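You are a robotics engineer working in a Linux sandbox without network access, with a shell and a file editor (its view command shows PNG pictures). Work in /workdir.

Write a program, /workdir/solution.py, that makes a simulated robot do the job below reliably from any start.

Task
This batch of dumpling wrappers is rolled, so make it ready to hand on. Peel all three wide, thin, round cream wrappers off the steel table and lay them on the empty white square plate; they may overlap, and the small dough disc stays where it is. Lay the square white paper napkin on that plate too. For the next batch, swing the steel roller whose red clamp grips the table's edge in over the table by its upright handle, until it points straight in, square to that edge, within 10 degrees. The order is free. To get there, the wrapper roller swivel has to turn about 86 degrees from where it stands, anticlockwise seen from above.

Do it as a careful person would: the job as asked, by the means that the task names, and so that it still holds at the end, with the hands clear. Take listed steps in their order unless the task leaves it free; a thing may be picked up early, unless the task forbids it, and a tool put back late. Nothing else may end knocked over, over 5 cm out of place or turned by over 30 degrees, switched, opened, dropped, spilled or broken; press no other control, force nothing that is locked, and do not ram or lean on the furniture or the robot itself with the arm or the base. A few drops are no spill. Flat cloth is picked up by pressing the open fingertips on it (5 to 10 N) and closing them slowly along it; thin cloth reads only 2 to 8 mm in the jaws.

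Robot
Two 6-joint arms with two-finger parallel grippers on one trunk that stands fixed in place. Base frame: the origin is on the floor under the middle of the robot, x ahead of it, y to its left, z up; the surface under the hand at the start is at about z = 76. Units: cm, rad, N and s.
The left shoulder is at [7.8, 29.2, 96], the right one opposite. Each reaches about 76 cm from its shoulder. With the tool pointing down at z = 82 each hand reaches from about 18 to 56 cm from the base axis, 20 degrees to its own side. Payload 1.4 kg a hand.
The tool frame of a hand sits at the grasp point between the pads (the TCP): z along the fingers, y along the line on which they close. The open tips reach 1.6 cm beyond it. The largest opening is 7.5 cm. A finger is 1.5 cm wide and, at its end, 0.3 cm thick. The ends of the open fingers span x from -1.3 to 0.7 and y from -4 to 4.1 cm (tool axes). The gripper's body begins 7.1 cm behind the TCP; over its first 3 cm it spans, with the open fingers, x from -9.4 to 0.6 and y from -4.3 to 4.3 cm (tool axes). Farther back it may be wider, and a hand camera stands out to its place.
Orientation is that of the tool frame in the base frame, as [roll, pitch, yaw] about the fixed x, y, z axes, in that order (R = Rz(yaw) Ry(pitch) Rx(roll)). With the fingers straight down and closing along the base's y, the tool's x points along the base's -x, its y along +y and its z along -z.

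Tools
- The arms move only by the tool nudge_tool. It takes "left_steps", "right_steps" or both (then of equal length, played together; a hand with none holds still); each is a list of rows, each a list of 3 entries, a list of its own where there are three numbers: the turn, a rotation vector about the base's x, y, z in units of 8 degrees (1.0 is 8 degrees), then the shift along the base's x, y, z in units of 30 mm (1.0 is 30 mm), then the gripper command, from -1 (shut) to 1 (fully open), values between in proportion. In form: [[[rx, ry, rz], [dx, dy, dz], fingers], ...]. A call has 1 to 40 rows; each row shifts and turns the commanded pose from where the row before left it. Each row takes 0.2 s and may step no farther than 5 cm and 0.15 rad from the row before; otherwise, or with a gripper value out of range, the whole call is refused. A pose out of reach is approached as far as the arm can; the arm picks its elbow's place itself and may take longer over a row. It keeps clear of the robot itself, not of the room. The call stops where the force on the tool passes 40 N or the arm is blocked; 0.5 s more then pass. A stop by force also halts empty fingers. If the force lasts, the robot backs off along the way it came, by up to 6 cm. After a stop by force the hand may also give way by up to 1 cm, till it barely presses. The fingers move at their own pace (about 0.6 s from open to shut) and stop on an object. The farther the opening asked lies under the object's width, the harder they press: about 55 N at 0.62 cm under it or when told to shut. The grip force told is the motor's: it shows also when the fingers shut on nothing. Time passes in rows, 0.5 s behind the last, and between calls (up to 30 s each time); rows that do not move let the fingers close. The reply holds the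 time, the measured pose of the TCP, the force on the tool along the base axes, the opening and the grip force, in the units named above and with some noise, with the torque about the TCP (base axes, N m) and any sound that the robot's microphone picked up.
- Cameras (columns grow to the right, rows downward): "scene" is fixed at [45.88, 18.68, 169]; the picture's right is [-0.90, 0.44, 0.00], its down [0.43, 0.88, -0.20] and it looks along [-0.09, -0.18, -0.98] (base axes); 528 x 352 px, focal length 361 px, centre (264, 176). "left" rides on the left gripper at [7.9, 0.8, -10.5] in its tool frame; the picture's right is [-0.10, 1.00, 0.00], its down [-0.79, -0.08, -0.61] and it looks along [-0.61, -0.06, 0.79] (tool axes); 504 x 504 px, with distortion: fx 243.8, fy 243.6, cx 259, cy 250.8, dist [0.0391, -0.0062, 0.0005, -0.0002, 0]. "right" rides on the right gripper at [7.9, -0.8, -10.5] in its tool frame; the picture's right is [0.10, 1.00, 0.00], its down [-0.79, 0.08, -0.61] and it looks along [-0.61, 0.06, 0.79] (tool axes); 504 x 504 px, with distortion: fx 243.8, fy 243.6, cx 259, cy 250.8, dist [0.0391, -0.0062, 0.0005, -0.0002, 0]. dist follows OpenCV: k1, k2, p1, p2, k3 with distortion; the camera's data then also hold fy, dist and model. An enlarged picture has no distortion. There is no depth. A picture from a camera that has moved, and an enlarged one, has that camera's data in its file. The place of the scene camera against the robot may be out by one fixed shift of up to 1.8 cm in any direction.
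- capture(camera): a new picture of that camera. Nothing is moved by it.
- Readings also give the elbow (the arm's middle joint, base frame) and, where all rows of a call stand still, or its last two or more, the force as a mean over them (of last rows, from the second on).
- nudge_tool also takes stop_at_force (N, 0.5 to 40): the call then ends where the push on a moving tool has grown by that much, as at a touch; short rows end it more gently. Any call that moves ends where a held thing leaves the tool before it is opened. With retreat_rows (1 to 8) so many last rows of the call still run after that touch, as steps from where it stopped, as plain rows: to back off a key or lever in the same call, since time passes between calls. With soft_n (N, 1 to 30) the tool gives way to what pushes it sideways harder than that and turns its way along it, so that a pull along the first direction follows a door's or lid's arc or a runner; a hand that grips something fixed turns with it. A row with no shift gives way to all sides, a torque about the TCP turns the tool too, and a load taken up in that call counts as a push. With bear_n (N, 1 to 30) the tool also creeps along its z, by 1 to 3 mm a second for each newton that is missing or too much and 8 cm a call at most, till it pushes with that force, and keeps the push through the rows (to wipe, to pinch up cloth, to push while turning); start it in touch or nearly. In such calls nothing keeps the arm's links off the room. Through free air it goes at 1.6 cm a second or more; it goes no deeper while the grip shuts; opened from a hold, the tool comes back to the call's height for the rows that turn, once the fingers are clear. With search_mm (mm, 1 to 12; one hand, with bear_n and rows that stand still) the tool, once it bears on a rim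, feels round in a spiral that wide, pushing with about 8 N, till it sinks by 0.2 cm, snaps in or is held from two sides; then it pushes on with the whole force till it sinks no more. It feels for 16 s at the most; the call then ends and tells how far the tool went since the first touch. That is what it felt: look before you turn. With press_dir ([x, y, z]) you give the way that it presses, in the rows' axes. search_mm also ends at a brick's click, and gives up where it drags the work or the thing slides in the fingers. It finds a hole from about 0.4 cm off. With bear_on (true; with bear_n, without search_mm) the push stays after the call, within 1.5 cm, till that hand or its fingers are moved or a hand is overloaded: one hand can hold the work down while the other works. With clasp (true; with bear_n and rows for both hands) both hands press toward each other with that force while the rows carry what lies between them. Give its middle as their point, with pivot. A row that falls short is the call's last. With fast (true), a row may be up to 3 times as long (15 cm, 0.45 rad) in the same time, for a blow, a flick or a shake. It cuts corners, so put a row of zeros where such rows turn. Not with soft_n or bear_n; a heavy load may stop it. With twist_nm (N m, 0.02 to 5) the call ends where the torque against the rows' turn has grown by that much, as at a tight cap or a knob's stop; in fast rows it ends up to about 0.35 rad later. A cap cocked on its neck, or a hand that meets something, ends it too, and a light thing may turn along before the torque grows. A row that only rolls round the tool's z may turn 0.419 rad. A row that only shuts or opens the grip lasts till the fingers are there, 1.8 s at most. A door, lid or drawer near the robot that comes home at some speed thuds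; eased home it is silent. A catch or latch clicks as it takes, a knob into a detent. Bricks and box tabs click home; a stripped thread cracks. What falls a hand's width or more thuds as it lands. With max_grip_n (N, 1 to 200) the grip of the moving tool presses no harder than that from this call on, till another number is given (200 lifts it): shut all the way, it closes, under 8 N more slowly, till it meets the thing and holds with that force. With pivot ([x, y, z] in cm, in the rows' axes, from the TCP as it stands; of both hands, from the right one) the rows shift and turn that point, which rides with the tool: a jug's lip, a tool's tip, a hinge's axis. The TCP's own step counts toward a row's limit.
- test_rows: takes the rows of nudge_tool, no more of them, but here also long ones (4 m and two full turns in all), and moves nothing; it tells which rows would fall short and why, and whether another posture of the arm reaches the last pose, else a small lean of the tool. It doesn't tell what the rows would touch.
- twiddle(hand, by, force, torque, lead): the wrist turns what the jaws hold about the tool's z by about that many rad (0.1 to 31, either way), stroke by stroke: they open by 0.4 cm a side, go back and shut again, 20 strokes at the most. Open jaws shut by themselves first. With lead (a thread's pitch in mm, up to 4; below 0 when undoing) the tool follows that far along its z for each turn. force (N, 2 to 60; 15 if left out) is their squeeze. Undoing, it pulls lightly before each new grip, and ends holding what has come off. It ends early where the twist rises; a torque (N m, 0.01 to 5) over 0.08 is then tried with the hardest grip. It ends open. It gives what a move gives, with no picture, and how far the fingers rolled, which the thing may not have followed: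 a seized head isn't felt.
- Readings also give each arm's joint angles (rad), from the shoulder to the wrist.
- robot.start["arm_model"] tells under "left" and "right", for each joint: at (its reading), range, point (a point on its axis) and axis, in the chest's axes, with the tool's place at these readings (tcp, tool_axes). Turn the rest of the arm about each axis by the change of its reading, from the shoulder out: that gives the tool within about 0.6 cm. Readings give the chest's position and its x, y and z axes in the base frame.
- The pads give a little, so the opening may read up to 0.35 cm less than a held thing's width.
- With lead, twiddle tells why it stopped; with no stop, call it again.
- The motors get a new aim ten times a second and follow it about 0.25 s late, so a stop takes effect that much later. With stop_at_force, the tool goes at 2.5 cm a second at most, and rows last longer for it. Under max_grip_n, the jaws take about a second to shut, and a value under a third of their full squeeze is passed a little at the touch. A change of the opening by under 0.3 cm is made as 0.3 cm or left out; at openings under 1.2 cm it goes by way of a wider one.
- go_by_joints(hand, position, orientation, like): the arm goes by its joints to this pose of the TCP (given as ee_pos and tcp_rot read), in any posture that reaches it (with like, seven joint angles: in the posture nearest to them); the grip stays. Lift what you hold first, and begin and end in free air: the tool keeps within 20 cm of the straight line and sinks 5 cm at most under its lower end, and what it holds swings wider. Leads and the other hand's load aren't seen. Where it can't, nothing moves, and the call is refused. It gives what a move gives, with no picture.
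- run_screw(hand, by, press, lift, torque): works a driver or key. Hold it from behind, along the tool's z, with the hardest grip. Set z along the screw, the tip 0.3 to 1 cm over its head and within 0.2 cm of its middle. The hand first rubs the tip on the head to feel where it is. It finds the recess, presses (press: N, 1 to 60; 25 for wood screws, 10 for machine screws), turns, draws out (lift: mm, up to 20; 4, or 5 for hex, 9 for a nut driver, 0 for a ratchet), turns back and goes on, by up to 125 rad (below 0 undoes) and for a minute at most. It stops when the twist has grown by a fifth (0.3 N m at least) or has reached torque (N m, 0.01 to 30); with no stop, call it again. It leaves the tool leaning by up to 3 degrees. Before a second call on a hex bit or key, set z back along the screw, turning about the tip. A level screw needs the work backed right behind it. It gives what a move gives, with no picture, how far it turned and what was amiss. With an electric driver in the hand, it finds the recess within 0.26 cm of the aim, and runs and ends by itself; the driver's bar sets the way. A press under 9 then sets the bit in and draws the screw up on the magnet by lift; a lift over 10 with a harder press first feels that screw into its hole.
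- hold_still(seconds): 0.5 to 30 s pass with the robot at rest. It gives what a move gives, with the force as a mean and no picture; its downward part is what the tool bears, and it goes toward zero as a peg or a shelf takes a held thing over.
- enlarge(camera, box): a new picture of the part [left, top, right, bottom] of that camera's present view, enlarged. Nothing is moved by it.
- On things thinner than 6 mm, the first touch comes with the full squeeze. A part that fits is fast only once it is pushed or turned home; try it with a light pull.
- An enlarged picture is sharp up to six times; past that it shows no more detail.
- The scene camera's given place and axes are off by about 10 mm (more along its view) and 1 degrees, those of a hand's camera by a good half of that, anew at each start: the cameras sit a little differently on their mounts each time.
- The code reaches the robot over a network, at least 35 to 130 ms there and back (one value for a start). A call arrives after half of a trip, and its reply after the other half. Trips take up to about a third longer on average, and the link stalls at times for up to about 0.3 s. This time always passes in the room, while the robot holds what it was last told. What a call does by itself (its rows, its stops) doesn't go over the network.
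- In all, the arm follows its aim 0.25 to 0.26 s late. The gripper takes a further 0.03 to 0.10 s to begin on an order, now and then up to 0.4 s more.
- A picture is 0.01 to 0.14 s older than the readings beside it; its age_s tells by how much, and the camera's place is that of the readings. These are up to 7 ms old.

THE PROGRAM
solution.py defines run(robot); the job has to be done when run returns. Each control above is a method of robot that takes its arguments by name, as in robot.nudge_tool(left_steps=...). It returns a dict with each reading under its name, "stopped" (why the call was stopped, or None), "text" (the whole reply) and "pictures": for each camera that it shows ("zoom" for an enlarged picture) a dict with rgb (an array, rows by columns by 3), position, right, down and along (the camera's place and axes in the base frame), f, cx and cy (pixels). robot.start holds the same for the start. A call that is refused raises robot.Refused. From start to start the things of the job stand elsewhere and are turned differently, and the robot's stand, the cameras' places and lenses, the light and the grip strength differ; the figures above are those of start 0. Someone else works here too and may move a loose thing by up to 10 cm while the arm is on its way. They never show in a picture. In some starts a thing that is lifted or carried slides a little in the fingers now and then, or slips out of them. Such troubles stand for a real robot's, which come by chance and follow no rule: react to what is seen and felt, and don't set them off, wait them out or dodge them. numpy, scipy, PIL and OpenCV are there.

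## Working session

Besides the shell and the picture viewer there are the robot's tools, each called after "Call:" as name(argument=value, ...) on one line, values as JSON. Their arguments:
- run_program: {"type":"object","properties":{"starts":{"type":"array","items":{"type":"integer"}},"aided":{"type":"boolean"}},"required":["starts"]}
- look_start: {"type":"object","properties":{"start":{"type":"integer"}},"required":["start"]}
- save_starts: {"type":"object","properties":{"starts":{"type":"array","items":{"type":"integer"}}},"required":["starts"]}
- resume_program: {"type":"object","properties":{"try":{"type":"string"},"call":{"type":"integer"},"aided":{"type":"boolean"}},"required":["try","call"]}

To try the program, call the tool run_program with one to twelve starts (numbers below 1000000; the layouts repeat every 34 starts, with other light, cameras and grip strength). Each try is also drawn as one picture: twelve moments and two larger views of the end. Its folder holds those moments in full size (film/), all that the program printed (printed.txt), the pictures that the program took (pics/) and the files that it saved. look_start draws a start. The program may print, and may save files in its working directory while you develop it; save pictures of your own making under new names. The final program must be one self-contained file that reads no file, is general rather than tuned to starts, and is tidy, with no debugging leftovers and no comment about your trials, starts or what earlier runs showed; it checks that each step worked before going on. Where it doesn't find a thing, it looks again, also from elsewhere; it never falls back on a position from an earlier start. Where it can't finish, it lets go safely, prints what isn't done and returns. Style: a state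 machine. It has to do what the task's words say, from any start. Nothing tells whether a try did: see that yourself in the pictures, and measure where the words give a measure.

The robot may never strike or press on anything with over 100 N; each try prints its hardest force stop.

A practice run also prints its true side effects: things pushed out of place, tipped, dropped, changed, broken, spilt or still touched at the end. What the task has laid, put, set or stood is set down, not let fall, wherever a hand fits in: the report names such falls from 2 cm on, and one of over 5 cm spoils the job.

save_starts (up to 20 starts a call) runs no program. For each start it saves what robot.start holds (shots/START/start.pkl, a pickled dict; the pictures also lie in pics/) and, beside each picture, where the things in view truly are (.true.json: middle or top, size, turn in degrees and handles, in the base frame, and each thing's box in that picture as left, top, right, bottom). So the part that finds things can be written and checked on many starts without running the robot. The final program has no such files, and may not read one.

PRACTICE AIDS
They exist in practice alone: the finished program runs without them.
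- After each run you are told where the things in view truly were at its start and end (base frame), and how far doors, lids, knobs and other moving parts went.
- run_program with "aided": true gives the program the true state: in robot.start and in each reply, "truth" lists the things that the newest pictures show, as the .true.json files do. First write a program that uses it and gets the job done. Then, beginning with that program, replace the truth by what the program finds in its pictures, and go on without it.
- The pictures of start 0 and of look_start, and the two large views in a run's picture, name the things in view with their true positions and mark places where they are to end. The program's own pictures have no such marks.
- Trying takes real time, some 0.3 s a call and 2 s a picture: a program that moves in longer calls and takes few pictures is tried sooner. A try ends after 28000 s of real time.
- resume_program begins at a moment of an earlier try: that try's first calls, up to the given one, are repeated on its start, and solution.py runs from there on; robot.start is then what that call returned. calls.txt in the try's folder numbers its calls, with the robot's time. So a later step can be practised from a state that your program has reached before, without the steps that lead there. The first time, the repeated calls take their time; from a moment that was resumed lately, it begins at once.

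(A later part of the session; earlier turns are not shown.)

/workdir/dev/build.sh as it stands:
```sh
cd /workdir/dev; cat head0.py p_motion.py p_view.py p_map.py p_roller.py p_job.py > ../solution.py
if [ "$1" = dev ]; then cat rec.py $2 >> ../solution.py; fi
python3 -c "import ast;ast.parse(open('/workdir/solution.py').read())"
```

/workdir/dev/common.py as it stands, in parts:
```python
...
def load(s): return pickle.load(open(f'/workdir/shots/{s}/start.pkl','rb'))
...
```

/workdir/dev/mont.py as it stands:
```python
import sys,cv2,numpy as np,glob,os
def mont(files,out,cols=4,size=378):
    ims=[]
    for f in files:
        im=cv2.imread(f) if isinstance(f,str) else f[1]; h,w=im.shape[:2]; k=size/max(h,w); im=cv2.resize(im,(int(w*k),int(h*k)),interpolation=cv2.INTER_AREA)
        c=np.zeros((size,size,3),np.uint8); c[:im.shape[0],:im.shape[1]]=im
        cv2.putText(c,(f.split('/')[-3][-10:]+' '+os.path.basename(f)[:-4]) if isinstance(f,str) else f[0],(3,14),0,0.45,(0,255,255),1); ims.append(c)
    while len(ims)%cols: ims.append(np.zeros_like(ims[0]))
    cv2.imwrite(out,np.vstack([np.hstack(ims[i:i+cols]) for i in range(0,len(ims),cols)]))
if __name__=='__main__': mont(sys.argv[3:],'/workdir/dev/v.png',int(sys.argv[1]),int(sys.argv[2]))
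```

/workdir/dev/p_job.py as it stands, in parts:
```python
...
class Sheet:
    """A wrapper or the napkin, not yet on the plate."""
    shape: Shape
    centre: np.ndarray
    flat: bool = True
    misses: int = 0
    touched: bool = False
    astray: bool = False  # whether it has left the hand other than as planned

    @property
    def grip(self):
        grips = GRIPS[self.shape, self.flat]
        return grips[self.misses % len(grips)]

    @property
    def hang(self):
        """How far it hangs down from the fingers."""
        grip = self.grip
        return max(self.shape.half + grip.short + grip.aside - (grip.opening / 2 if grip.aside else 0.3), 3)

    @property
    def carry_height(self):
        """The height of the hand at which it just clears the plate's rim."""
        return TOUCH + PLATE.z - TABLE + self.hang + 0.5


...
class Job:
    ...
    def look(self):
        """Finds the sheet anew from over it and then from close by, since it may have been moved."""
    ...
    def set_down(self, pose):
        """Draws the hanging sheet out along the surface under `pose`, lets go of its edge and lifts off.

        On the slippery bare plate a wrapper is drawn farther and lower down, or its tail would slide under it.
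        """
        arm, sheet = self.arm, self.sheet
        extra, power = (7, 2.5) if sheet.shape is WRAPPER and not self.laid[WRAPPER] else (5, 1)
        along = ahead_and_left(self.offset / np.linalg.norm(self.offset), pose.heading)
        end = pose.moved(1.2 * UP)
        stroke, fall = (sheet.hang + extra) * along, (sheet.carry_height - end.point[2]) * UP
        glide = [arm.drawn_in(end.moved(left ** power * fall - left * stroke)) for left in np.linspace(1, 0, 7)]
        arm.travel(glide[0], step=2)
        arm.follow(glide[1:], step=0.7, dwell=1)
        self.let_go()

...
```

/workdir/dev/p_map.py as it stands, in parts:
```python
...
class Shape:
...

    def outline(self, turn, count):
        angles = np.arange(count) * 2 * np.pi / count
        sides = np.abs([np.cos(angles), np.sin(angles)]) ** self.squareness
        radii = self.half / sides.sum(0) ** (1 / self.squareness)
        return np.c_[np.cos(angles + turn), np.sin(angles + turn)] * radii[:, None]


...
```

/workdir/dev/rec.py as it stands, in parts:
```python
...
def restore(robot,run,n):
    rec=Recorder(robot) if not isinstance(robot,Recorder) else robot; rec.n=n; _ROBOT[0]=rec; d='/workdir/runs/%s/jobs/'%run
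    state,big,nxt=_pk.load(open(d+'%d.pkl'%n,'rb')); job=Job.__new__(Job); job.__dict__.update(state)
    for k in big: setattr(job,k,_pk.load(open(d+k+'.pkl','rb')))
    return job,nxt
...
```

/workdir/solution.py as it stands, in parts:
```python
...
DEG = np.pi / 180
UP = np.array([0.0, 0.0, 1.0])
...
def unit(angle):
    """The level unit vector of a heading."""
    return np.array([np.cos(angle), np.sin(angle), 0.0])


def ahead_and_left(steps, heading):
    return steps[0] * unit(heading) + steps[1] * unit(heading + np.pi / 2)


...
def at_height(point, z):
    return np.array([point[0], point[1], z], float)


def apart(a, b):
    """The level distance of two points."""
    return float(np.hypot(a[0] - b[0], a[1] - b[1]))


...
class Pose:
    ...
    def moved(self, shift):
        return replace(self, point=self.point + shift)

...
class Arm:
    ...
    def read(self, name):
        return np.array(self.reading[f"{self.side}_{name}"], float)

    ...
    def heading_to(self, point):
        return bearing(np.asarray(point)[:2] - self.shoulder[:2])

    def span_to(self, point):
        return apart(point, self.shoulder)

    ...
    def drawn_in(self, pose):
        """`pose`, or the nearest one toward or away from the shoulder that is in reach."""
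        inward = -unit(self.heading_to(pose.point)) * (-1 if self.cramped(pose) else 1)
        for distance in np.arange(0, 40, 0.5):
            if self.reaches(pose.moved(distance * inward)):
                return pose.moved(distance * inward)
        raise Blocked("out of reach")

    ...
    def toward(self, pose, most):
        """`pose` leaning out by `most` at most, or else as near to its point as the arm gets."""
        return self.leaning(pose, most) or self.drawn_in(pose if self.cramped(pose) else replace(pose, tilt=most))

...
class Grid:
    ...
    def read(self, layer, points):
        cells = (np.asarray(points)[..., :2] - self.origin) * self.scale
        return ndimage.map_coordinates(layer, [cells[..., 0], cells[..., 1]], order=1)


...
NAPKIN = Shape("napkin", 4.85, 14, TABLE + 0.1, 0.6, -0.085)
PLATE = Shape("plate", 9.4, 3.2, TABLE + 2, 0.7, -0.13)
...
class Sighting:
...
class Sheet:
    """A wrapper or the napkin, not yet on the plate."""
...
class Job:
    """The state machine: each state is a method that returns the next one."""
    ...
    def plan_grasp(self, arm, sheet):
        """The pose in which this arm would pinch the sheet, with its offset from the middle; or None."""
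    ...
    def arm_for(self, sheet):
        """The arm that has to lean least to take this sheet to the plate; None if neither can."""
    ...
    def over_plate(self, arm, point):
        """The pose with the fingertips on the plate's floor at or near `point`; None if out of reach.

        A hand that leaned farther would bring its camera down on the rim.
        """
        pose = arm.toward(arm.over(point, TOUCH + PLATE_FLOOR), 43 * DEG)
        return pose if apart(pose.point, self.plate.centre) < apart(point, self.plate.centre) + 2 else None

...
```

View /workdir/dev/v.png

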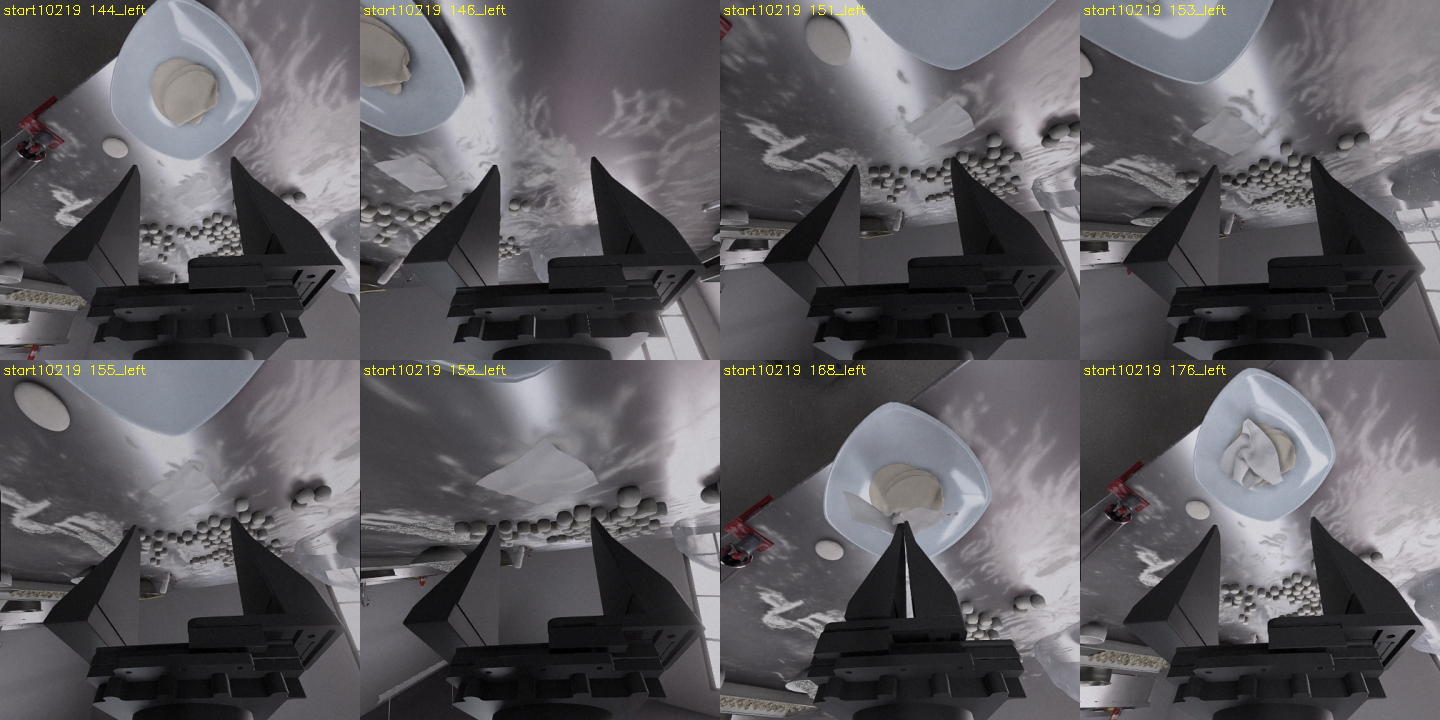

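```bash
cd /workdir; ls runs/045_start10210/pics/*_right.png | tail -10 | xargs -n1 basename | tr '\n' ' '; R=($(ls runs/045_start10210/pics/*_right.png | tail -5 | head -3)); python3 dev/mont.py 6 260 runs/045_start10207/pics/{152,163,170}_left.png ${R[@]} runs/045_start10213/pics/{176,186,193}_left.png runs/045_start10215/pics/{163,174,181}_left.png runs/045_start10218/pics/{209,221,228}_left.png runs/045_start10219/pics/{158,168,176}_left.png; cat dev/x5.py; cat dev/rec.py
```

```text
019_right.png 021_right.png 159_right.png 161_right.png 163_right.png 165_right.png 176_right.png 182_right.png 187_right.png 201_right.png 
import glob
RUN,N='023_start2059',117
# (corner?, short, aside, opening, drag, end height)
VARS=[(0,3.9,0,2,13,1.0),(0,2.7,2.6,2,13,1.0),(0,0,3.2,2,12,1.0)]
BASE=1
def run(robot):
    job,nxt=restore(robot,RUN,N); k=(len(glob.glob('/workdir/runs/*_'+RUN[4:]))-BASE-1)%len(VARS); corner,short,aside,opening,drag,above=VARS[k]
    for a in job.arms: a.emptied=False
    sheet=job.sheet; sheet.touched=sheet.astray=False; GRIPS[NAPKIN,True][:]=[Grip(short,aside,opening,7)]
    def tr(cam=None):
        return [t for t in job.robot.capture(camera=cam or job.arm.side)['truth'] if 'napkin' in t['name']][0]
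    def set_down(self,pose):
        arm, sheet = self.arm, self.sheet
        along = ahead_and_left(self.offset / np.linalg.norm(self.offset), pose.heading)
        start, end = arm.drawn_in(pose.moved(-drag * along).at(sheet.carry_height)), pose.moved(above * UP)
        arm.travel(start, step=2)
        arm.follow([arm.drawn_in(end.moved(share * (start.point - end.point))) for share in (0.7, 0.35, 0)], step=0.6, dwell=1)
        job.robot.capture(camera='scene')
        self.let_go()
    Job.set_down=set_down
    state=job.look()
    if corner:
        t=tr(); arm=job.arm; C=np.array(t['own_corners'])-t['centre']; c=min(C,key=lambda c:c@unit(arm.heading_to(sheet.centre))); d=unit(bearing(c))*short
        pose=arm.leaning(arm.over(sheet.centre+d,TOUCH)); job.grasp=pose.back(np.sin(pose.tilt)); job.offset=(d@turn_matrix(pose.heading*UP))[:2]
        Sheet.hang=property(lambda s:6.6+short-0.5)
    while state.__name__!='choose' or job.laid[NAPKIN]==0 and sheet.misses<4 and sheet in job.loose: state=state()
    t=tr(); print('VAR',VARS[k],'off',job.offset,'misses',sheet.misses,'open',t['lies_open'],'top',t['top_z'],np.array(t['centre'])-job.plate.centre)


import pickle as _pk, time as _tm, functools as _ft
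np.set_printoptions(precision=2,suppress=True,linewidth=200)
_OUT=['out.txt']
def say(*a): print(*a,file=open(_OUT[0],'a'))
class Recorder:
    def __init__(s,robot):
        s.r=robot; s.start=robot.start; s.Refused=robot.Refused; s.tag=''; s.n=0
        _pk.dump({k:v for k,v in robot.start.items() if k!='pictures'},open('start.pkl','wb'))
    def __getattr__(s,name):
        def call(**k):
            r=getattr(s.r,name)(**k); s.n+=1
            e=dict(call=name,tag=s.tag,args={a:b for a,b in k.items() if 'steps' not in a},rows=len(k.get('left_steps',k.get('right_steps',[]))),side='left' if 'left_steps' in k else 'right',r={a:b for a,b in r.items() if a not in('pictures',)},
                   pics={c:{a:b for a,b in p.items() if a!='rgb'} for c,p in r.get('pictures',{}).items()})
            with open('log.pkl','ab') as f: _pk.dump(e,f)
            if r.get('truth'): s.truth=r['truth']
            return r
        return call
_ROBOT=[None]; _FIRST=[None]
class _P(_pk.Pickler):
    def reducer_override(s,o):
        G=globals()
        if isinstance(o,type) and G.get(o.__name__) is o: return eval,(o.__name__,)
        if isinstance(o,Recorder): return eval,('_ROBOT[0]',)
        if isinstance(o,Shape): return eval,([k for k,v in G.items() if v is o][0],)
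        return NotImplemented
def dump(o,f): _P(open(f,'wb')).dump(o)
def snapshot(job,nxt):
    import os; os.makedirs('jobs',exist_ok=True); big={k:v for k,v in job.__dict__.items() if isinstance(v,Plan) and v.points.size>3e5}
    for k,v in big.items():
        if not os.path.exists('jobs/%s.pkl'%k): dump(v,'jobs/%s.pkl'%k)
    for a in job.arms: a.reading={k:v for k,v in a.reading.items() if k!='pictures'}
    dump(({k:v for k,v in job.__dict__.items() if k not in big},list(big),nxt),'jobs/%d.pkl'%job.robot.n)
def restore(robot,run,n):
    rec=Recorder(robot) if not isinstance(robot,Recorder) else robot; rec.n=n; _ROBOT[0]=rec; d='/workdir/runs/%s/jobs/'%run
    state,big,nxt=_pk.load(open(d+'%d.pkl'%n,'rb')); job=Job.__new__(Job); job.__dict__.update(state)
    for k in big: setattr(job,k,_pk.load(open(d+k+'.pkl','rb')))
    return job,nxt
def _wrap(name):
    f=getattr(Job,name)
    @_ft.wraps(f)
    def g(self):
        self.robot.tag=name; n=self.robot.n
        try: nxt=f(self)
        except Blocked as e: say('%s #%d BLOCKED %s'%(name,n,e),self.arm.pose.point,'w',self.arm.width); raise
        a=self.arm; x=''
        if name=='survey': x='loose %s plate %s roller %s cast %s'%([(s.shape.name[0]+'~'*(not s.flat),s.centre[:2].round(1).tolist()) for s in self.loose],self.plate and self.plate.centre[:2],self.roller and round(self.roller/DEG,1),np.array([b.cast for b in self.arms]))
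        if name=='look': x='%s %s flat %s tilt %.0f'%(self.sheet.shape.name,self.sheet.centre[:2],self.sheet.flat,self.grasp.tilt/DEG if self.grasp else -1)
        if name=='pinch': x='w %s level %.2f'%(a.width if self.holding else 'MISS',a.level_roll/DEG)
        if name=='carry': x=self.plate and 'w %.2f plate %s e%.2f s%.2f'%(a.width,self.plate.centre[:2],self.plate.edge,self.plate.seen)
        if name=='check': x='load %s laid %s astray %d at %s'%([round(v) for v in self.load.values()],list(self.laid.values()),self.sheet.astray,self.sheet.centre[:2].round(1))
        if name=='check' and self.robot.__dict__.get('truth'): x+=' open %s'%[round(100*t['lies_open']) for t in self.robot.truth if 'lies_open' in t and self.plate.covers(t['centre'])]
        if name in('find_handle','leave_handle'): x='roller %s'%(self.roller and round((self.roller-self.edge.inward)/DEG,1))
        if name=='grip_handle': x='w %.2f off %s tilt %.0f'%(a.width,a.pose.point-self.arc[0].point,self.arc[0].tilt/DEG)
        if name not in('choose',) or nxt.__name__=='survey': say('%s #%d t%.0f %s -> %s %s'%(name,n,a.reading['t'],a.side[0],nxt and nxt.__name__,x))
        snapshot(self,nxt and nxt.__name__)
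        return nxt
    setattr(Job,name,g)
for _n in 'survey choose look pinch carry lay put_back check find_handle grip_handle swing leave_handle recover finish draw_in'.split():
    if hasattr(Job,_n): _wrap(_n)
_follow=Arm.follow
def _f(self,poses,opening=None,step=2.5,dwell=0,press=0.0):
    _follow(self,poses,opening,step,dwell,press); g=poses[-1]; p=self.pose
    if g.point[2]<81 and dwell and (step!=2.5): say('     at z%.1f press %g err'%(g.point[2],press),turn_matrix(g.heading*UP).T@(p.point-g.point),'tilt %.1f roll %.1f Fz %.1f'%((p.tilt-g.tilt)/DEG,(p.roll-g.roll)/DEG,self.read('force')[2]))
    elif g.point[2]<81 and dwell: say('        cmd %.1f roll %.2f M %.2f'%(g.roll/DEG,p.roll/DEG,self.read('moment')@unit(g.heading)))
Arm.follow=_f
def run(robot):
    Job(Recorder(robot)).run()
```

View /workdir/dev/v.png

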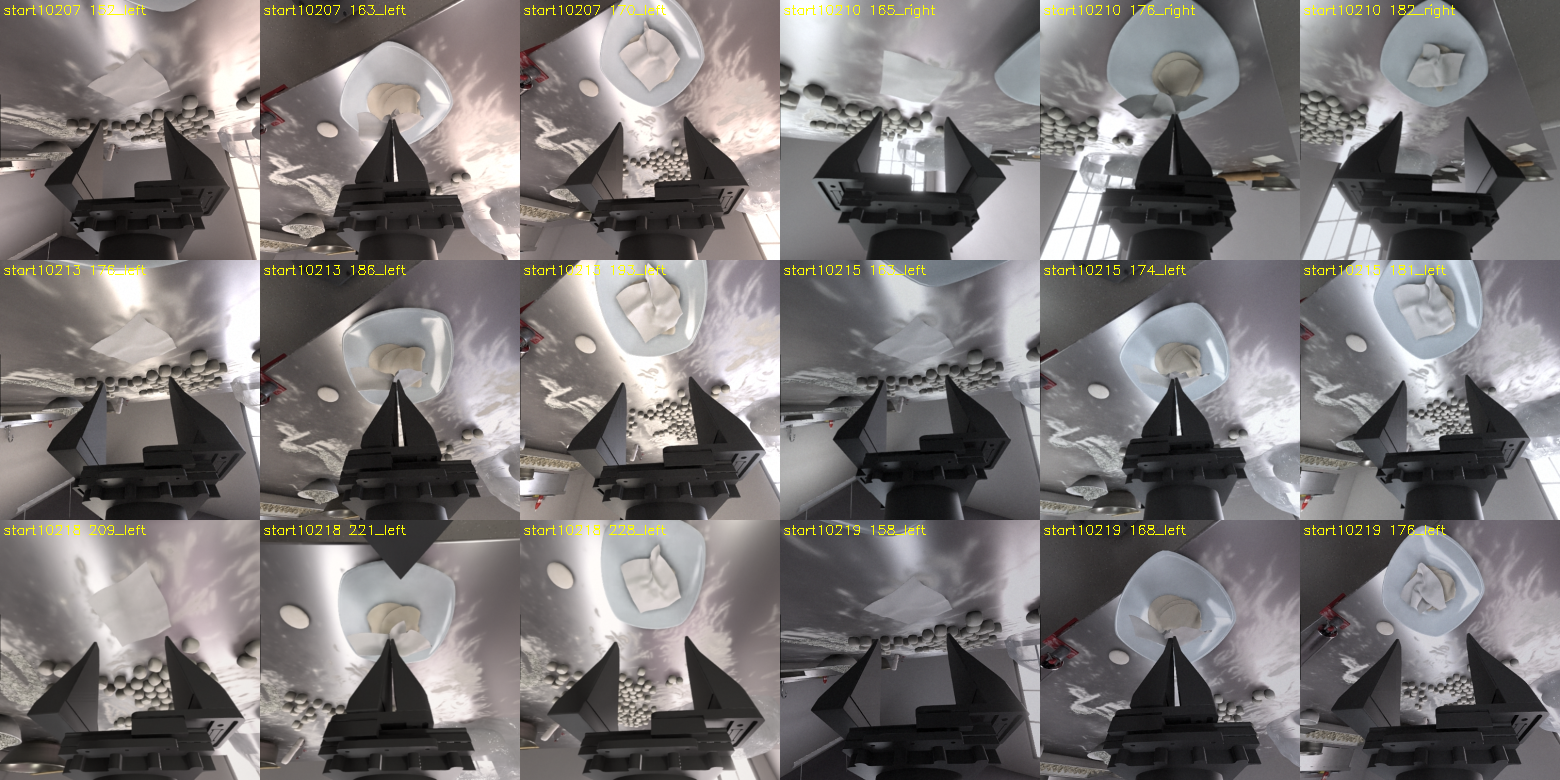

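```bash
cd /workdir; ls -d runs/04*; for d in runs/044* runs/042_start* ; do echo $d; grep -v '^ ' $d/out.txt | grep -A3 'look.*napkin' | cut -c1-130| tail -4; done
```

```text
runs/040_start6824
runs/041_start3406
runs/041_start3408
runs/041_start3423
runs/041_start6800
runs/041_start6811
runs/041_start6813
runs/041_start6815
runs/041_start6818
runs/041_start6824
runs/041_start6827
runs/042_start3406
runs/042_start6811
runs/042_start6824
runs/042_start6827
runs/043_start6824
runs/044_start6802
runs/044_start6811
runs/044_start6818
runs/044_start6824
runs/044_start6827
runs/045_start10207
runs/045_start10210
runs/045_start10213
runs/045_start10215
runs/045_start10218
runs/045_start10219
runs/044_start6802
look #119 t236 l -> pinch napkin [69.81  2.55] flat True tilt 42
pinch #129 t258 l -> carry w 0.14 level 0.29
carry #136 t264 l -> lay w 0.14 plate [49.58 15.45] e0.90 s0.72
lay #138 t289 l -> check 
runs/044_start6811
look #136 t251 l -> pinch napkin [63.99  1.87] flat True tilt 31
pinch #144 t265 l -> carry w 0.16 level -0.55
carry #151 t269 l -> lay w 0.16 plate [43.19 14.03] e0.88 s0.72
lay #153 t282 l -> check 
runs/044_start6818
look #183 t318 l -> pinch napkin [44.06 54.82] flat True tilt 20
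pinch #191 t332 l -> carry w 0.17 level 1.28
carry #198 t336 l -> lay w 0.17 plate [23.03 50.19] e0.75 s0.74
lay #200 t348 l -> check 
runs/044_start6824
look #144 t253 l -> pinch napkin [44.11 54.69] flat True tilt 20
pinch #152 t268 l -> carry w 0.15 level 1.62
carry #159 t272 l -> lay w 0.14 plate [23.05 48.58] e0.69 s0.74
lay #161 t284 l -> check 
runs/044_start6827
look #126 t237 l -> pinch napkin [47.7  44.18] flat True tilt 20
pinch #136 t250 l -> carry w 0.15 level 1.50
carry #143 t254 l -> lay w 0.15 plate [26.82 33.72] e0.88 s0.78
lay #145 t267 l -> check 
runs/042_start3406
runs/042_start6811
runs/042_start6824
runs/042_start6827
```

```bash
cd /workdir/dev; cat off.py | head -30; cat > /tmp/g1.py <<'E'
import sys,pickle,json,glob; sys.path.insert(0,'/workdir/dev')
exec(open('/workdir/solution.py').read())
np.set_printoptions(precision=1,suppress=True)
class R: pass
for L in range(34):
    r=R(); r.start=pickle.load(open(f'/workdir/shots/{L}/start.pkl','rb'))
    T={}
    for f in glob.glob(f'/workdir/shots/{L}/pics/*.true.json'):
        j=json.load(open(f)); j=j if isinstance(j,list) else j.get('things',j)
        for t in j: T[t['name']]=t
    try: pc=np.array(T['plate of wrappers']['centre']); nc=np.array(T['paper napkin']['centre'])
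    except KeyError: print(L,'unseen'); continue
    job=Job(r); job.plate=Sighting(PLATE,at_height(pc,PLATE.z),0,1,1,1,0,0,0); s=Sheet(NAPKIN,at_height(nc,NAPKIN.z)); arm=job.arm_for(s)
    g,off=job.plan_grasp(arm,s); centre=job.plate.centre
    point=centre+ahead_and_left((-0.5,0),arm.heading_to(centre)); o=off*max(0,1-1/np.linalg.norm(off))
    pose=job.over_plate(arm,point+ahead_and_left(o,arm.heading_to(point)))
    end=pose.moved(1.2*UP); st=(s.hang+5)*unit(pose.heading); fall=(s.carry_height-end.point[2])*UP
    gl=[arm.drawn_in(end.moved(l*fall+l*st)) for l in np.linspace(1,0,7)]
    print(L,arm.side[0],'pinch tilt %.0f lay tilt %.0f span %.0f'%(g.tilt/DEG,pose.tilt/DEG,arm.span_to(centre)),np.array([apart(p.point,end.point) for p in gl]))
E
python3 /tmp/g1.py
```

```text
import sys; sys.path.insert(0,'/workdir/dev')
from data import *
import mont
def boot(G):
    exec(parts('head0','p_motion','p_view','p_map','p_roller','p_job','rec'),G)
def job_at(G,run,n):
    class R:
        Refused=Exception; start={}
    rec=G['Recorder'].__new__(G['Recorder']); rec.__dict__.update(r=None,n=n,tag='')
    return G['restore'](rec,run,n)[0]
def views_of(G,run,arms):
    st,P,L=entries(run); V={}; keep=[a.reading for a in arms]
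    for p in P:
        for a in arms:
            if a.side==p['cam']: a.reading=p['r']; v=G['View'](p['pic'],a); v.tag=p['tag']; v.truth=p['truth']; V[int(os.path.basename(p['file']).split('_')[0])]=v
    for a,r in zip(arms,keep): a.reading=r
    return V
def calibrated(G,run):
    st,P,L=entries(run); arms=[G['Arm'](Rob(st),s) for s in('left','right')]; V=views_of(G,run,arms)
    G['calibrate'](arms,list(V.values())[:16])
    for v in V.values(): v.position,v.axes=v.stand(v.arm.errors)
    return arms,V
def shown(G,plan,size=400):
    a=untone(plan.tones)*plan.seen[...,None]; e=np.clip(np.abs(plan.edges)*255,0,255).astype(np.uint8)
    return [x[::-1,::-1].copy() for x in (a.astype(np.uint8),np.dstack([e]*3))]
def quick(G,run):
    import pickle
    f='/workdir/dev/cal2.pkl'; C=pickle.load(open(f,'rb'))
    if run not in C:
        arms,V=calibrated(G,run); C[run]=[a.errors.values for a in arms]; pickle.dump(C,open(f,'wb')); return arms,V
0 l pinch tilt 36 lay tilt 2 span 43 [4.3 5.1 5.4 5.7 4.4 2.2 0. ]
1 l pinch tilt 36 lay tilt 2 span 41 [7.3 7.6 7.9 6.7 4.5 2.2 0. ]
2 l pinch tilt 42 lay tilt 2 span 46 [1.9 2.1 2.4 3.2 3.4 2.2 0. ]
3 l pinch tilt 37 lay tilt 2 span 44 [4.4 4.6 5.4 5.7 4.5 2.2 0. ]
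4 l pinch tilt 36 lay tilt 2 span 41 [6.8 7.6 7.9 6.7 4.4 2.2 0. ]
5 l pinch tilt 36 lay tilt 2 span 40 [7.8 8.6 8.9 6.7 4.4 2.2 0. ]
6 l pinch tilt 31 lay tilt 2 span 42 [5.8 6.1 6.9 6.7 4.4 2.2 0. ]
7 l pinch tilt 31 lay tilt 2 span 41 [6.8 7.1 7.4 6.7 4.5 2.2 0. ]
8 l pinch tilt 31 lay tilt 2 span 42 [5.8 6.6 6.9 6.7 4.4 2.2 0. ]
9 l pinch tilt 38 lay tilt 2 span 46 [1.8 2.6 2.9 3.2 4.  2.2 0. ]
10 l pinch tilt 37 lay tilt 2 span 47 [1.3 1.6 1.9 2.7 2.9 2.2 0. ]
11 l pinch tilt 36 lay tilt 2 span 41 [6.8 7.6 7.9 6.7 4.5 2.2 0. ]
12 l pinch tilt 26 lay tilt 2 span 36 [12.3 11.1  8.9  6.7  4.5  2.2  0. ]
13 l pinch tilt 36 lay tilt 2 span 44 [4.3 4.6 5.4 5.7 4.4 2.2 0. ]
14 l pinch tilt 37 lay tilt 2 span 44 [3.3 4.1 4.4 4.7 4.5 2.2 0. ]
15 l pinch tilt 36 lay tilt 2 span 43 [4.4 5.1 5.4 5.7 4.5 2.2 0. ]
16 l pinch tilt 31 lay tilt 2 span 42 [5.8 6.6 6.9 6.7 4.4 2.2 0. ]
17 l pinch tilt 26 lay tilt 2 span 40 [7.9 8.1 8.4 6.7 4.5 2.2 0. ]
18 l pinch tilt 20 lay tilt 2 span 26 [13.3 11.1  8.9  6.7  4.5  2.2  0. ]
19 l pinch tilt 42 lay tilt 2 span 47 [0.8 1.6 1.9 2.2 3.  2.2 0. ]
20 l pinch tilt 37 lay tilt 2 span 47 [1.3 1.6 2.4 2.7 2.9 2.2 0. ]
21 l pinch tilt 25 lay tilt 2 span 36 [11.3 11.1  8.9  6.7  4.5  2.2  0. ]
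22 l pinch tilt 36 lay tilt 2 span 43 [5.3 5.6 6.4 6.7 4.4 2.2 0. ]
23 l pinch tilt 20 lay tilt 2 span 23 [13.3 11.1  8.9  6.7  4.4  2.2  0. ]
24 l pinch tilt 20 lay tilt 2 span 25 [13.3 11.1  8.9  6.7  4.4  2.2  0. ]
25 l pinch tilt 31 lay tilt 2 span 42 [5.9 6.1 6.4 6.7 4.5 2.2 0. ]
26 l pinch tilt 36 lay tilt 2 span 41 [6.8 7.1 7.4 6.7 4.5 2.2 0. ]
27 l pinch tilt 20 lay tilt 2 span 21 [13.3 11.1  8.9  6.7  4.4  2.2  0. ]
28 l pinch tilt 36 lay tilt 2 span 42 [5.8 6.6 6.9 6.7 4.5 2.2 0. ]
29 l pinch tilt 36 lay tilt 2 span 41 [7.3 7.6 8.4 6.7 4.5 2.2 0. ]
30 l pinch tilt 36 lay tilt 2 span 44 [4.3 4.6 5.4 5.7 4.4 2.2 0. ]
31 l pinch tilt 31 lay tilt 2 span 40 [7.9 8.1 8.4 6.7 4.4 2.2 0. ]
32 l pinch tilt 42 lay tilt 2 span 47 [0.8 1.1 1.9 2.2 2.5 2.2 0. ]
33 l pinch tilt 26 lay tilt 2 span 40 [7.3 8.1 8.4 6.7 4.4 2.2 0. ]
```

```bash
cd /workdir/dev; cp p_job.py p_job_v4.py; python3 - <<'E'
s=open('p_job.py').read()
old='''        stroke, fall = (sheet.hang + extra) * along, (sheet.carry_height - end.point[2]) * UP
'''
new=old+'''        end.tilt = arm.toward(end.moved(fall - stroke), max(end.tilt, 40 * DEG)).tilt  # so that all of it is in reach
'''
assert old in s
open('p_job.py','w').write(s.replace(old,new))
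E
cat > x11.py <<'E'

import glob
CASES={119:'044_start6802',136:'044_start6811',183:'044_start6818'}
VARS=['radius','fix']
def run(robot):
    t0=robot.start['t']; N=119 if t0<245 else 136 if t0<290 else 183; RUN=CASES[N]
    job,nxt=restore(robot,RUN,N); k=len(glob.glob('/workdir/runs/*_'+RUN[4:]))%len(VARS); v=VARS[k]
    sheet=job.sheet
    if 'radius' in v: Sheet.hang=property(lambda s:6.5+s.grip.short-0.3)
    state=job.look()
    while state.__name__!='choose' or job.laid[NAPKIN]==0 and sheet.misses<4 and sheet in job.loose: state=state()
    print('VAR',v,'misses',sheet.misses)
E
sh build.sh dev x11.py; grep -v '^ ' ../runs/044_start6802/out.txt | grep -B2 'look.*napkin'|cut -c1-100;  grep -v '^ ' ../runs/044_start6811/out.txt | grep -B2 'look.*napkin'|cut -c1-100; sed -n '119p' ../runs/044_start6802/calls.txt; sed -n 136p ../runs/044_start6811/calls.txt; ls ../runs/044_start6802/jobs/119.pkl ../runs/044_start6811/jobs/136.pkl
```

```text
lay #109 t216 l -> check 
check #113 t223 l -> choose load [64, 0] laid [3] astray 0 at [50.2 15.7]
look #119 t236 l -> pinch napkin [69.81  2.55] flat True tilt 42
lay #130 t238 l -> check 
check #134 t240 l -> choose load [68, 0] laid [3] astray 0 at [44.  14.1]
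look #136 t251 l -> pinch napkin [63.99  1.87] flat True tilt 31
119 223.0 s capture
136 240.6 s capture
../runs/044_start6802/jobs/119.pkl
../runs/044_start6811/jobs/136.pkl
```

Call:
resume_program(try="044_start6802", call=119, aided=true)

```text
start 6802: the program ran to its end; ended at 293 s after 25 calls; force stops 0; side effects: none; picture: runs/046_start6802/film.png
truly, at the start (base frame, cm): finished dumpling wrapper middle [64.0, 31.0, 76.1], its own corners [[61.2, 33.9, 76.1], [61.2, 28.3, 76.1], [66.9, 28.0, 76.1], [66.8, 33.7, 76.1]], 100% lying open; plate of wrappers middle [49.7, 14.9, 77.0], turned -165.0 degrees; finished dumpling wrapper middle [52.0, 31.0, 76.1], its own corners [[49.1, 33.9, 76.1], [49.2, 28.2, 76.1], [55.0, 28.0, 76.1], [54.9, 33.9, 76.1]], 100% lying open; finished dumpling wrapper middle [70.0, 19.0, 76.1], its own corners [[67.2, 22.0, 76.1], [66.9, 16.1, 76.1], [73.1, 16.5, 76.1], [73.0, 21.8, 76.1]], 100% lying open; paper napkin middle [70.0, 2.0, 76.1], its own corners [[63.9, 5.5, 76.0], [65.9, -3.7, 76.0], [75.5, -1.9, 76.0], [73.7, 7.4, 76.1]], 100% lying open; wrapper roller swivel middle [42.6, -12.1, 78.1], turned to 0.0 degrees (shut 0.0, open 360.0); wrapper roller middle [44.0, -25.6, 78.0], turned to 0.0 degrees (shut 0.0, open 360.0); dough disc middle [50.0, -4.0, 76.5]; wrapper roller handle middle [45.8, -38.0, 81.7], turned to -0.0 degrees (shut 0.0, open 30.0)
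truly, at the end (base frame, cm): finished dumpling wrapper middle [49.7, 15.6, 77.2], its own corners [[49.9, 18.9, 76.9], [46.0, 15.8, 77.0], [49.9, 11.7, 77.0], [53.5, 15.8, 77.1]], 96% lying open; plate of wrappers middle [49.7, 14.9, 77.0], turned -165.0 degrees; finished dumpling wrapper middle [50.0, 15.5, 77.5], its own corners [[48.4, 19.2, 77.8], [46.5, 13.9, 77.1], [51.9, 11.7, 77.1], [53.2, 17.2, 77.2]], 100% lying open; finished dumpling wrapper middle [48.8, 13.8, 76.9], its own corners [[48.0, 17.9, 76.9], [44.8, 13.1, 76.9], [50.4, 10.3, 76.9], [52.5, 14.8, 76.9]], 100% lying open; paper napkin middle [49.6, 14.3, 77.8], its own corners [[44.2, 17.2, 78.6], [44.8, 9.9, 77.2], [54.5, 9.9, 77.2], [53.3, 19.2, 78.3]], 91% lying open; wrapper roller swivel middle [42.6, -12.1, 78.1], turned to 0.0 degrees (shut 0.0, open 360.0); dough disc middle [50.0, -4.0, 76.5]; wrapper roller handle middle [45.8, -38.0, 81.7], turned to -0.0 degrees (shut 0.0, open 30.0); wrapper roller middle [44.0, -25.6, 78.0], turned to 0.0 degrees (shut 0.0, open 360.0); dough piece middle [77.9, 9.9, 77.2]; dough piece middle [81.1, 3.1, 77.2]; dough piece middle [83.2, 9.6, 77.2]; dough piece middle [85.3, 12.1, 77.3]; dough piece middle [84.1, 4.9, 77.2]; dough piece middle [82.3, -0.4, 77.2]; dough piece middle [85.6, 2.1, 77.2]
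truly, parts that move: wrapper roller swivel turns from 0 (shut) to 360 (open) degrees: 0 at the start, 0 to 0 on the way, 0 at the end; wrapper roller turns from 0 (shut) to 360 (open) degrees: 0 at the start, 0 to 0 on the way, 0 at the end; wrapper roller handle turns from 0 (shut) to 30 (open) degrees: -0 at the start, -0 to -0 on the way, -0 at the end
VAR radius misses 0
```

Call:
resume_program(try="044_start6802", call=119, aided=true)

```text
start 6802: the program ran to its end; ended at 301 s after 25 calls; force stops 0; side effects: none; picture: runs/047_start6802/film.png
truly, at the start (base frame, cm): finished dumpling wrapper middle [64.0, 31.0, 76.1], its own corners [[61.2, 33.9, 76.1], [61.2, 28.3, 76.1], [66.9, 28.0, 76.1], [66.8, 33.7, 76.1]], 100% lying open; plate of wrappers middle [49.7, 14.9, 77.0], turned -165.0 degrees; finished dumpling wrapper middle [52.0, 31.0, 76.1], its own corners [[49.1, 33.9, 76.1], [49.2, 28.2, 76.1], [55.0, 28.0, 76.1], [54.9, 33.9, 76.1]], 100% lying open; finished dumpling wrapper middle [70.0, 19.0, 76.1], its own corners [[67.2, 22.0, 76.1], [66.9, 16.1, 76.1], [73.1, 16.5, 76.1], [73.0, 21.8, 76.1]], 100% lying open; paper napkin middle [70.0, 2.0, 76.1], its own corners [[63.9, 5.5, 76.0], [65.9, -3.7, 76.0], [75.5, -1.9, 76.0], [73.7, 7.4, 76.1]], 100% lying open; wrapper roller swivel middle [42.6, -12.1, 78.1], turned to 0.0 degrees (shut 0.0, open 360.0); wrapper roller middle [44.0, -25.6, 78.0], turned to 0.0 degrees (shut 0.0, open 360.0); dough disc middle [50.0, -4.0, 76.5]; wrapper roller handle middle [45.8, -38.0, 81.7], turned to -0.0 degrees (shut 0.0, open 30.0)
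truly, at the end (base frame, cm): finished dumpling wrapper middle [49.5, 15.7, 77.2], its own corners [[49.7, 19.0, 76.9], [45.8, 15.9, 77.0], [49.7, 11.8, 77.0], [53.3, 15.9, 77.1]], 96% lying open; plate of wrappers middle [49.7, 14.9, 77.0], turned -165.0 degrees; finished dumpling wrapper middle [49.8, 15.6, 77.5], its own corners [[48.2, 19.3, 77.8], [46.3, 14.0, 77.2], [51.7, 11.8, 77.1], [53.1, 17.3, 77.2]], 100% lying open; finished dumpling wrapper middle [48.6, 13.9, 76.9], its own corners [[47.9, 17.9, 76.9], [44.6, 13.2, 76.9], [50.2, 10.4, 76.9], [52.3, 14.9, 76.9]], 100% lying open; paper napkin middle [49.8, 14.3, 77.8], its own corners [[44.1, 17.4, 77.5], [45.1, 9.8, 77.2], [54.4, 9.7, 77.5], [53.6, 19.0, 78.2]], 89% lying open; wrapper roller swivel middle [42.6, -12.1, 78.1], turned to 0.0 degrees (shut 0.0, open 360.0); dough disc middle [50.0, -4.0, 76.5]; wrapper roller handle middle [45.8, -38.0, 81.7], turned to -0.0 degrees (shut 0.0, open 30.0); wrapper roller middle [44.0, -25.6, 78.0], turned to 0.0 degrees (shut 0.0, open 360.0); dough piece middle [77.9, 9.9, 77.2]; dough piece middle [81.1, 3.1, 77.2]; dough piece middle [83.2, 9.6, 77.2]; dough piece middle [85.3, 12.1, 77.3]; dough piece middle [84.1, 4.9, 77.2]; dough piece middle [82.3, -0.4, 77.2]; dough piece middle [85.6, 2.1, 77.2]
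truly, parts that move: wrapper roller swivel turns from 0 (shut) to 360 (open) degrees: 0 at the start, 0 to 0 on the way, 0 at the end; wrapper roller turns from 0 (shut) to 360 (open) degrees: 0 at the start, 0 to 0 on the way, 0 at the end; wrapper roller handle turns from 0 (shut) to 30 (open) degrees: -0 at the start, -0 to -0 on the way, -0 at the end
VAR fix misses 0
```

```bash
cd /workdir/dev; python3 - <<'E'
s=open('p_job.py').read()
old='max(self.shape.half + grip.short + grip.aside'
assert old in s
open('p_job.py','w').write(s.replace(old,'max(self.shape.radius + grip.short + grip.aside'))
s=open('p_map.py').read()
old='''    def outline(self, turn, count):
'''
new='''    @property
    def radius(self):
        """How far its corners lie from its middle."""
        return self.half * 2 ** (1 / 2 - 1 / self.squareness)

'''+old
assert s.count(old)==1
open('p_map.py','w').write(s.replace(old,new))
E
sh build.sh; cd ..; awk 'length>120' solution.py; grep -n "Recorder\|pickle\|open(" solution.py; grep -n -A14 "def set_down" solution.py; md5sum solution.py
```

```text
1234:    def set_down(self, pose):
1235-        """Draws the hanging sheet out along the surface under `pose`, lets go of its edge and lifts off.
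1236-
1237-        On the slippery bare plate a wrapper is drawn farther and lower down, or its tail would slide under it.
1238-        """
1239-        arm, sheet = self.arm, self.sheet
1240-        extra, power = (7, 2.5) if sheet.shape is WRAPPER and not self.laid[WRAPPER] else (5, 1)
1241-        along = ahead_and_left(self.offset / np.linalg.norm(self.offset), pose.heading)
1242-        end = pose.moved(1.2 * UP)
1243-        stroke, fall = (sheet.hang + extra) * along, (sheet.carry_height - end.point[2]) * UP
1244-        end.tilt = arm.toward(end.moved(fall - stroke), max(end.tilt, 40 * DEG)).tilt  # so that all of it is in reach
1245-        glide = [arm.drawn_in(end.moved(left ** power * fall - left * stroke)) for left in np.linspace(1, 0, 7)]
1246-        arm.travel(glide[0], step=2)
1247-        arm.follow(glide[1:], step=0.7, dwell=1)
1248-        self.let_go()
7f086ae1c666df49478f80649bbf9b57  solution.py
```

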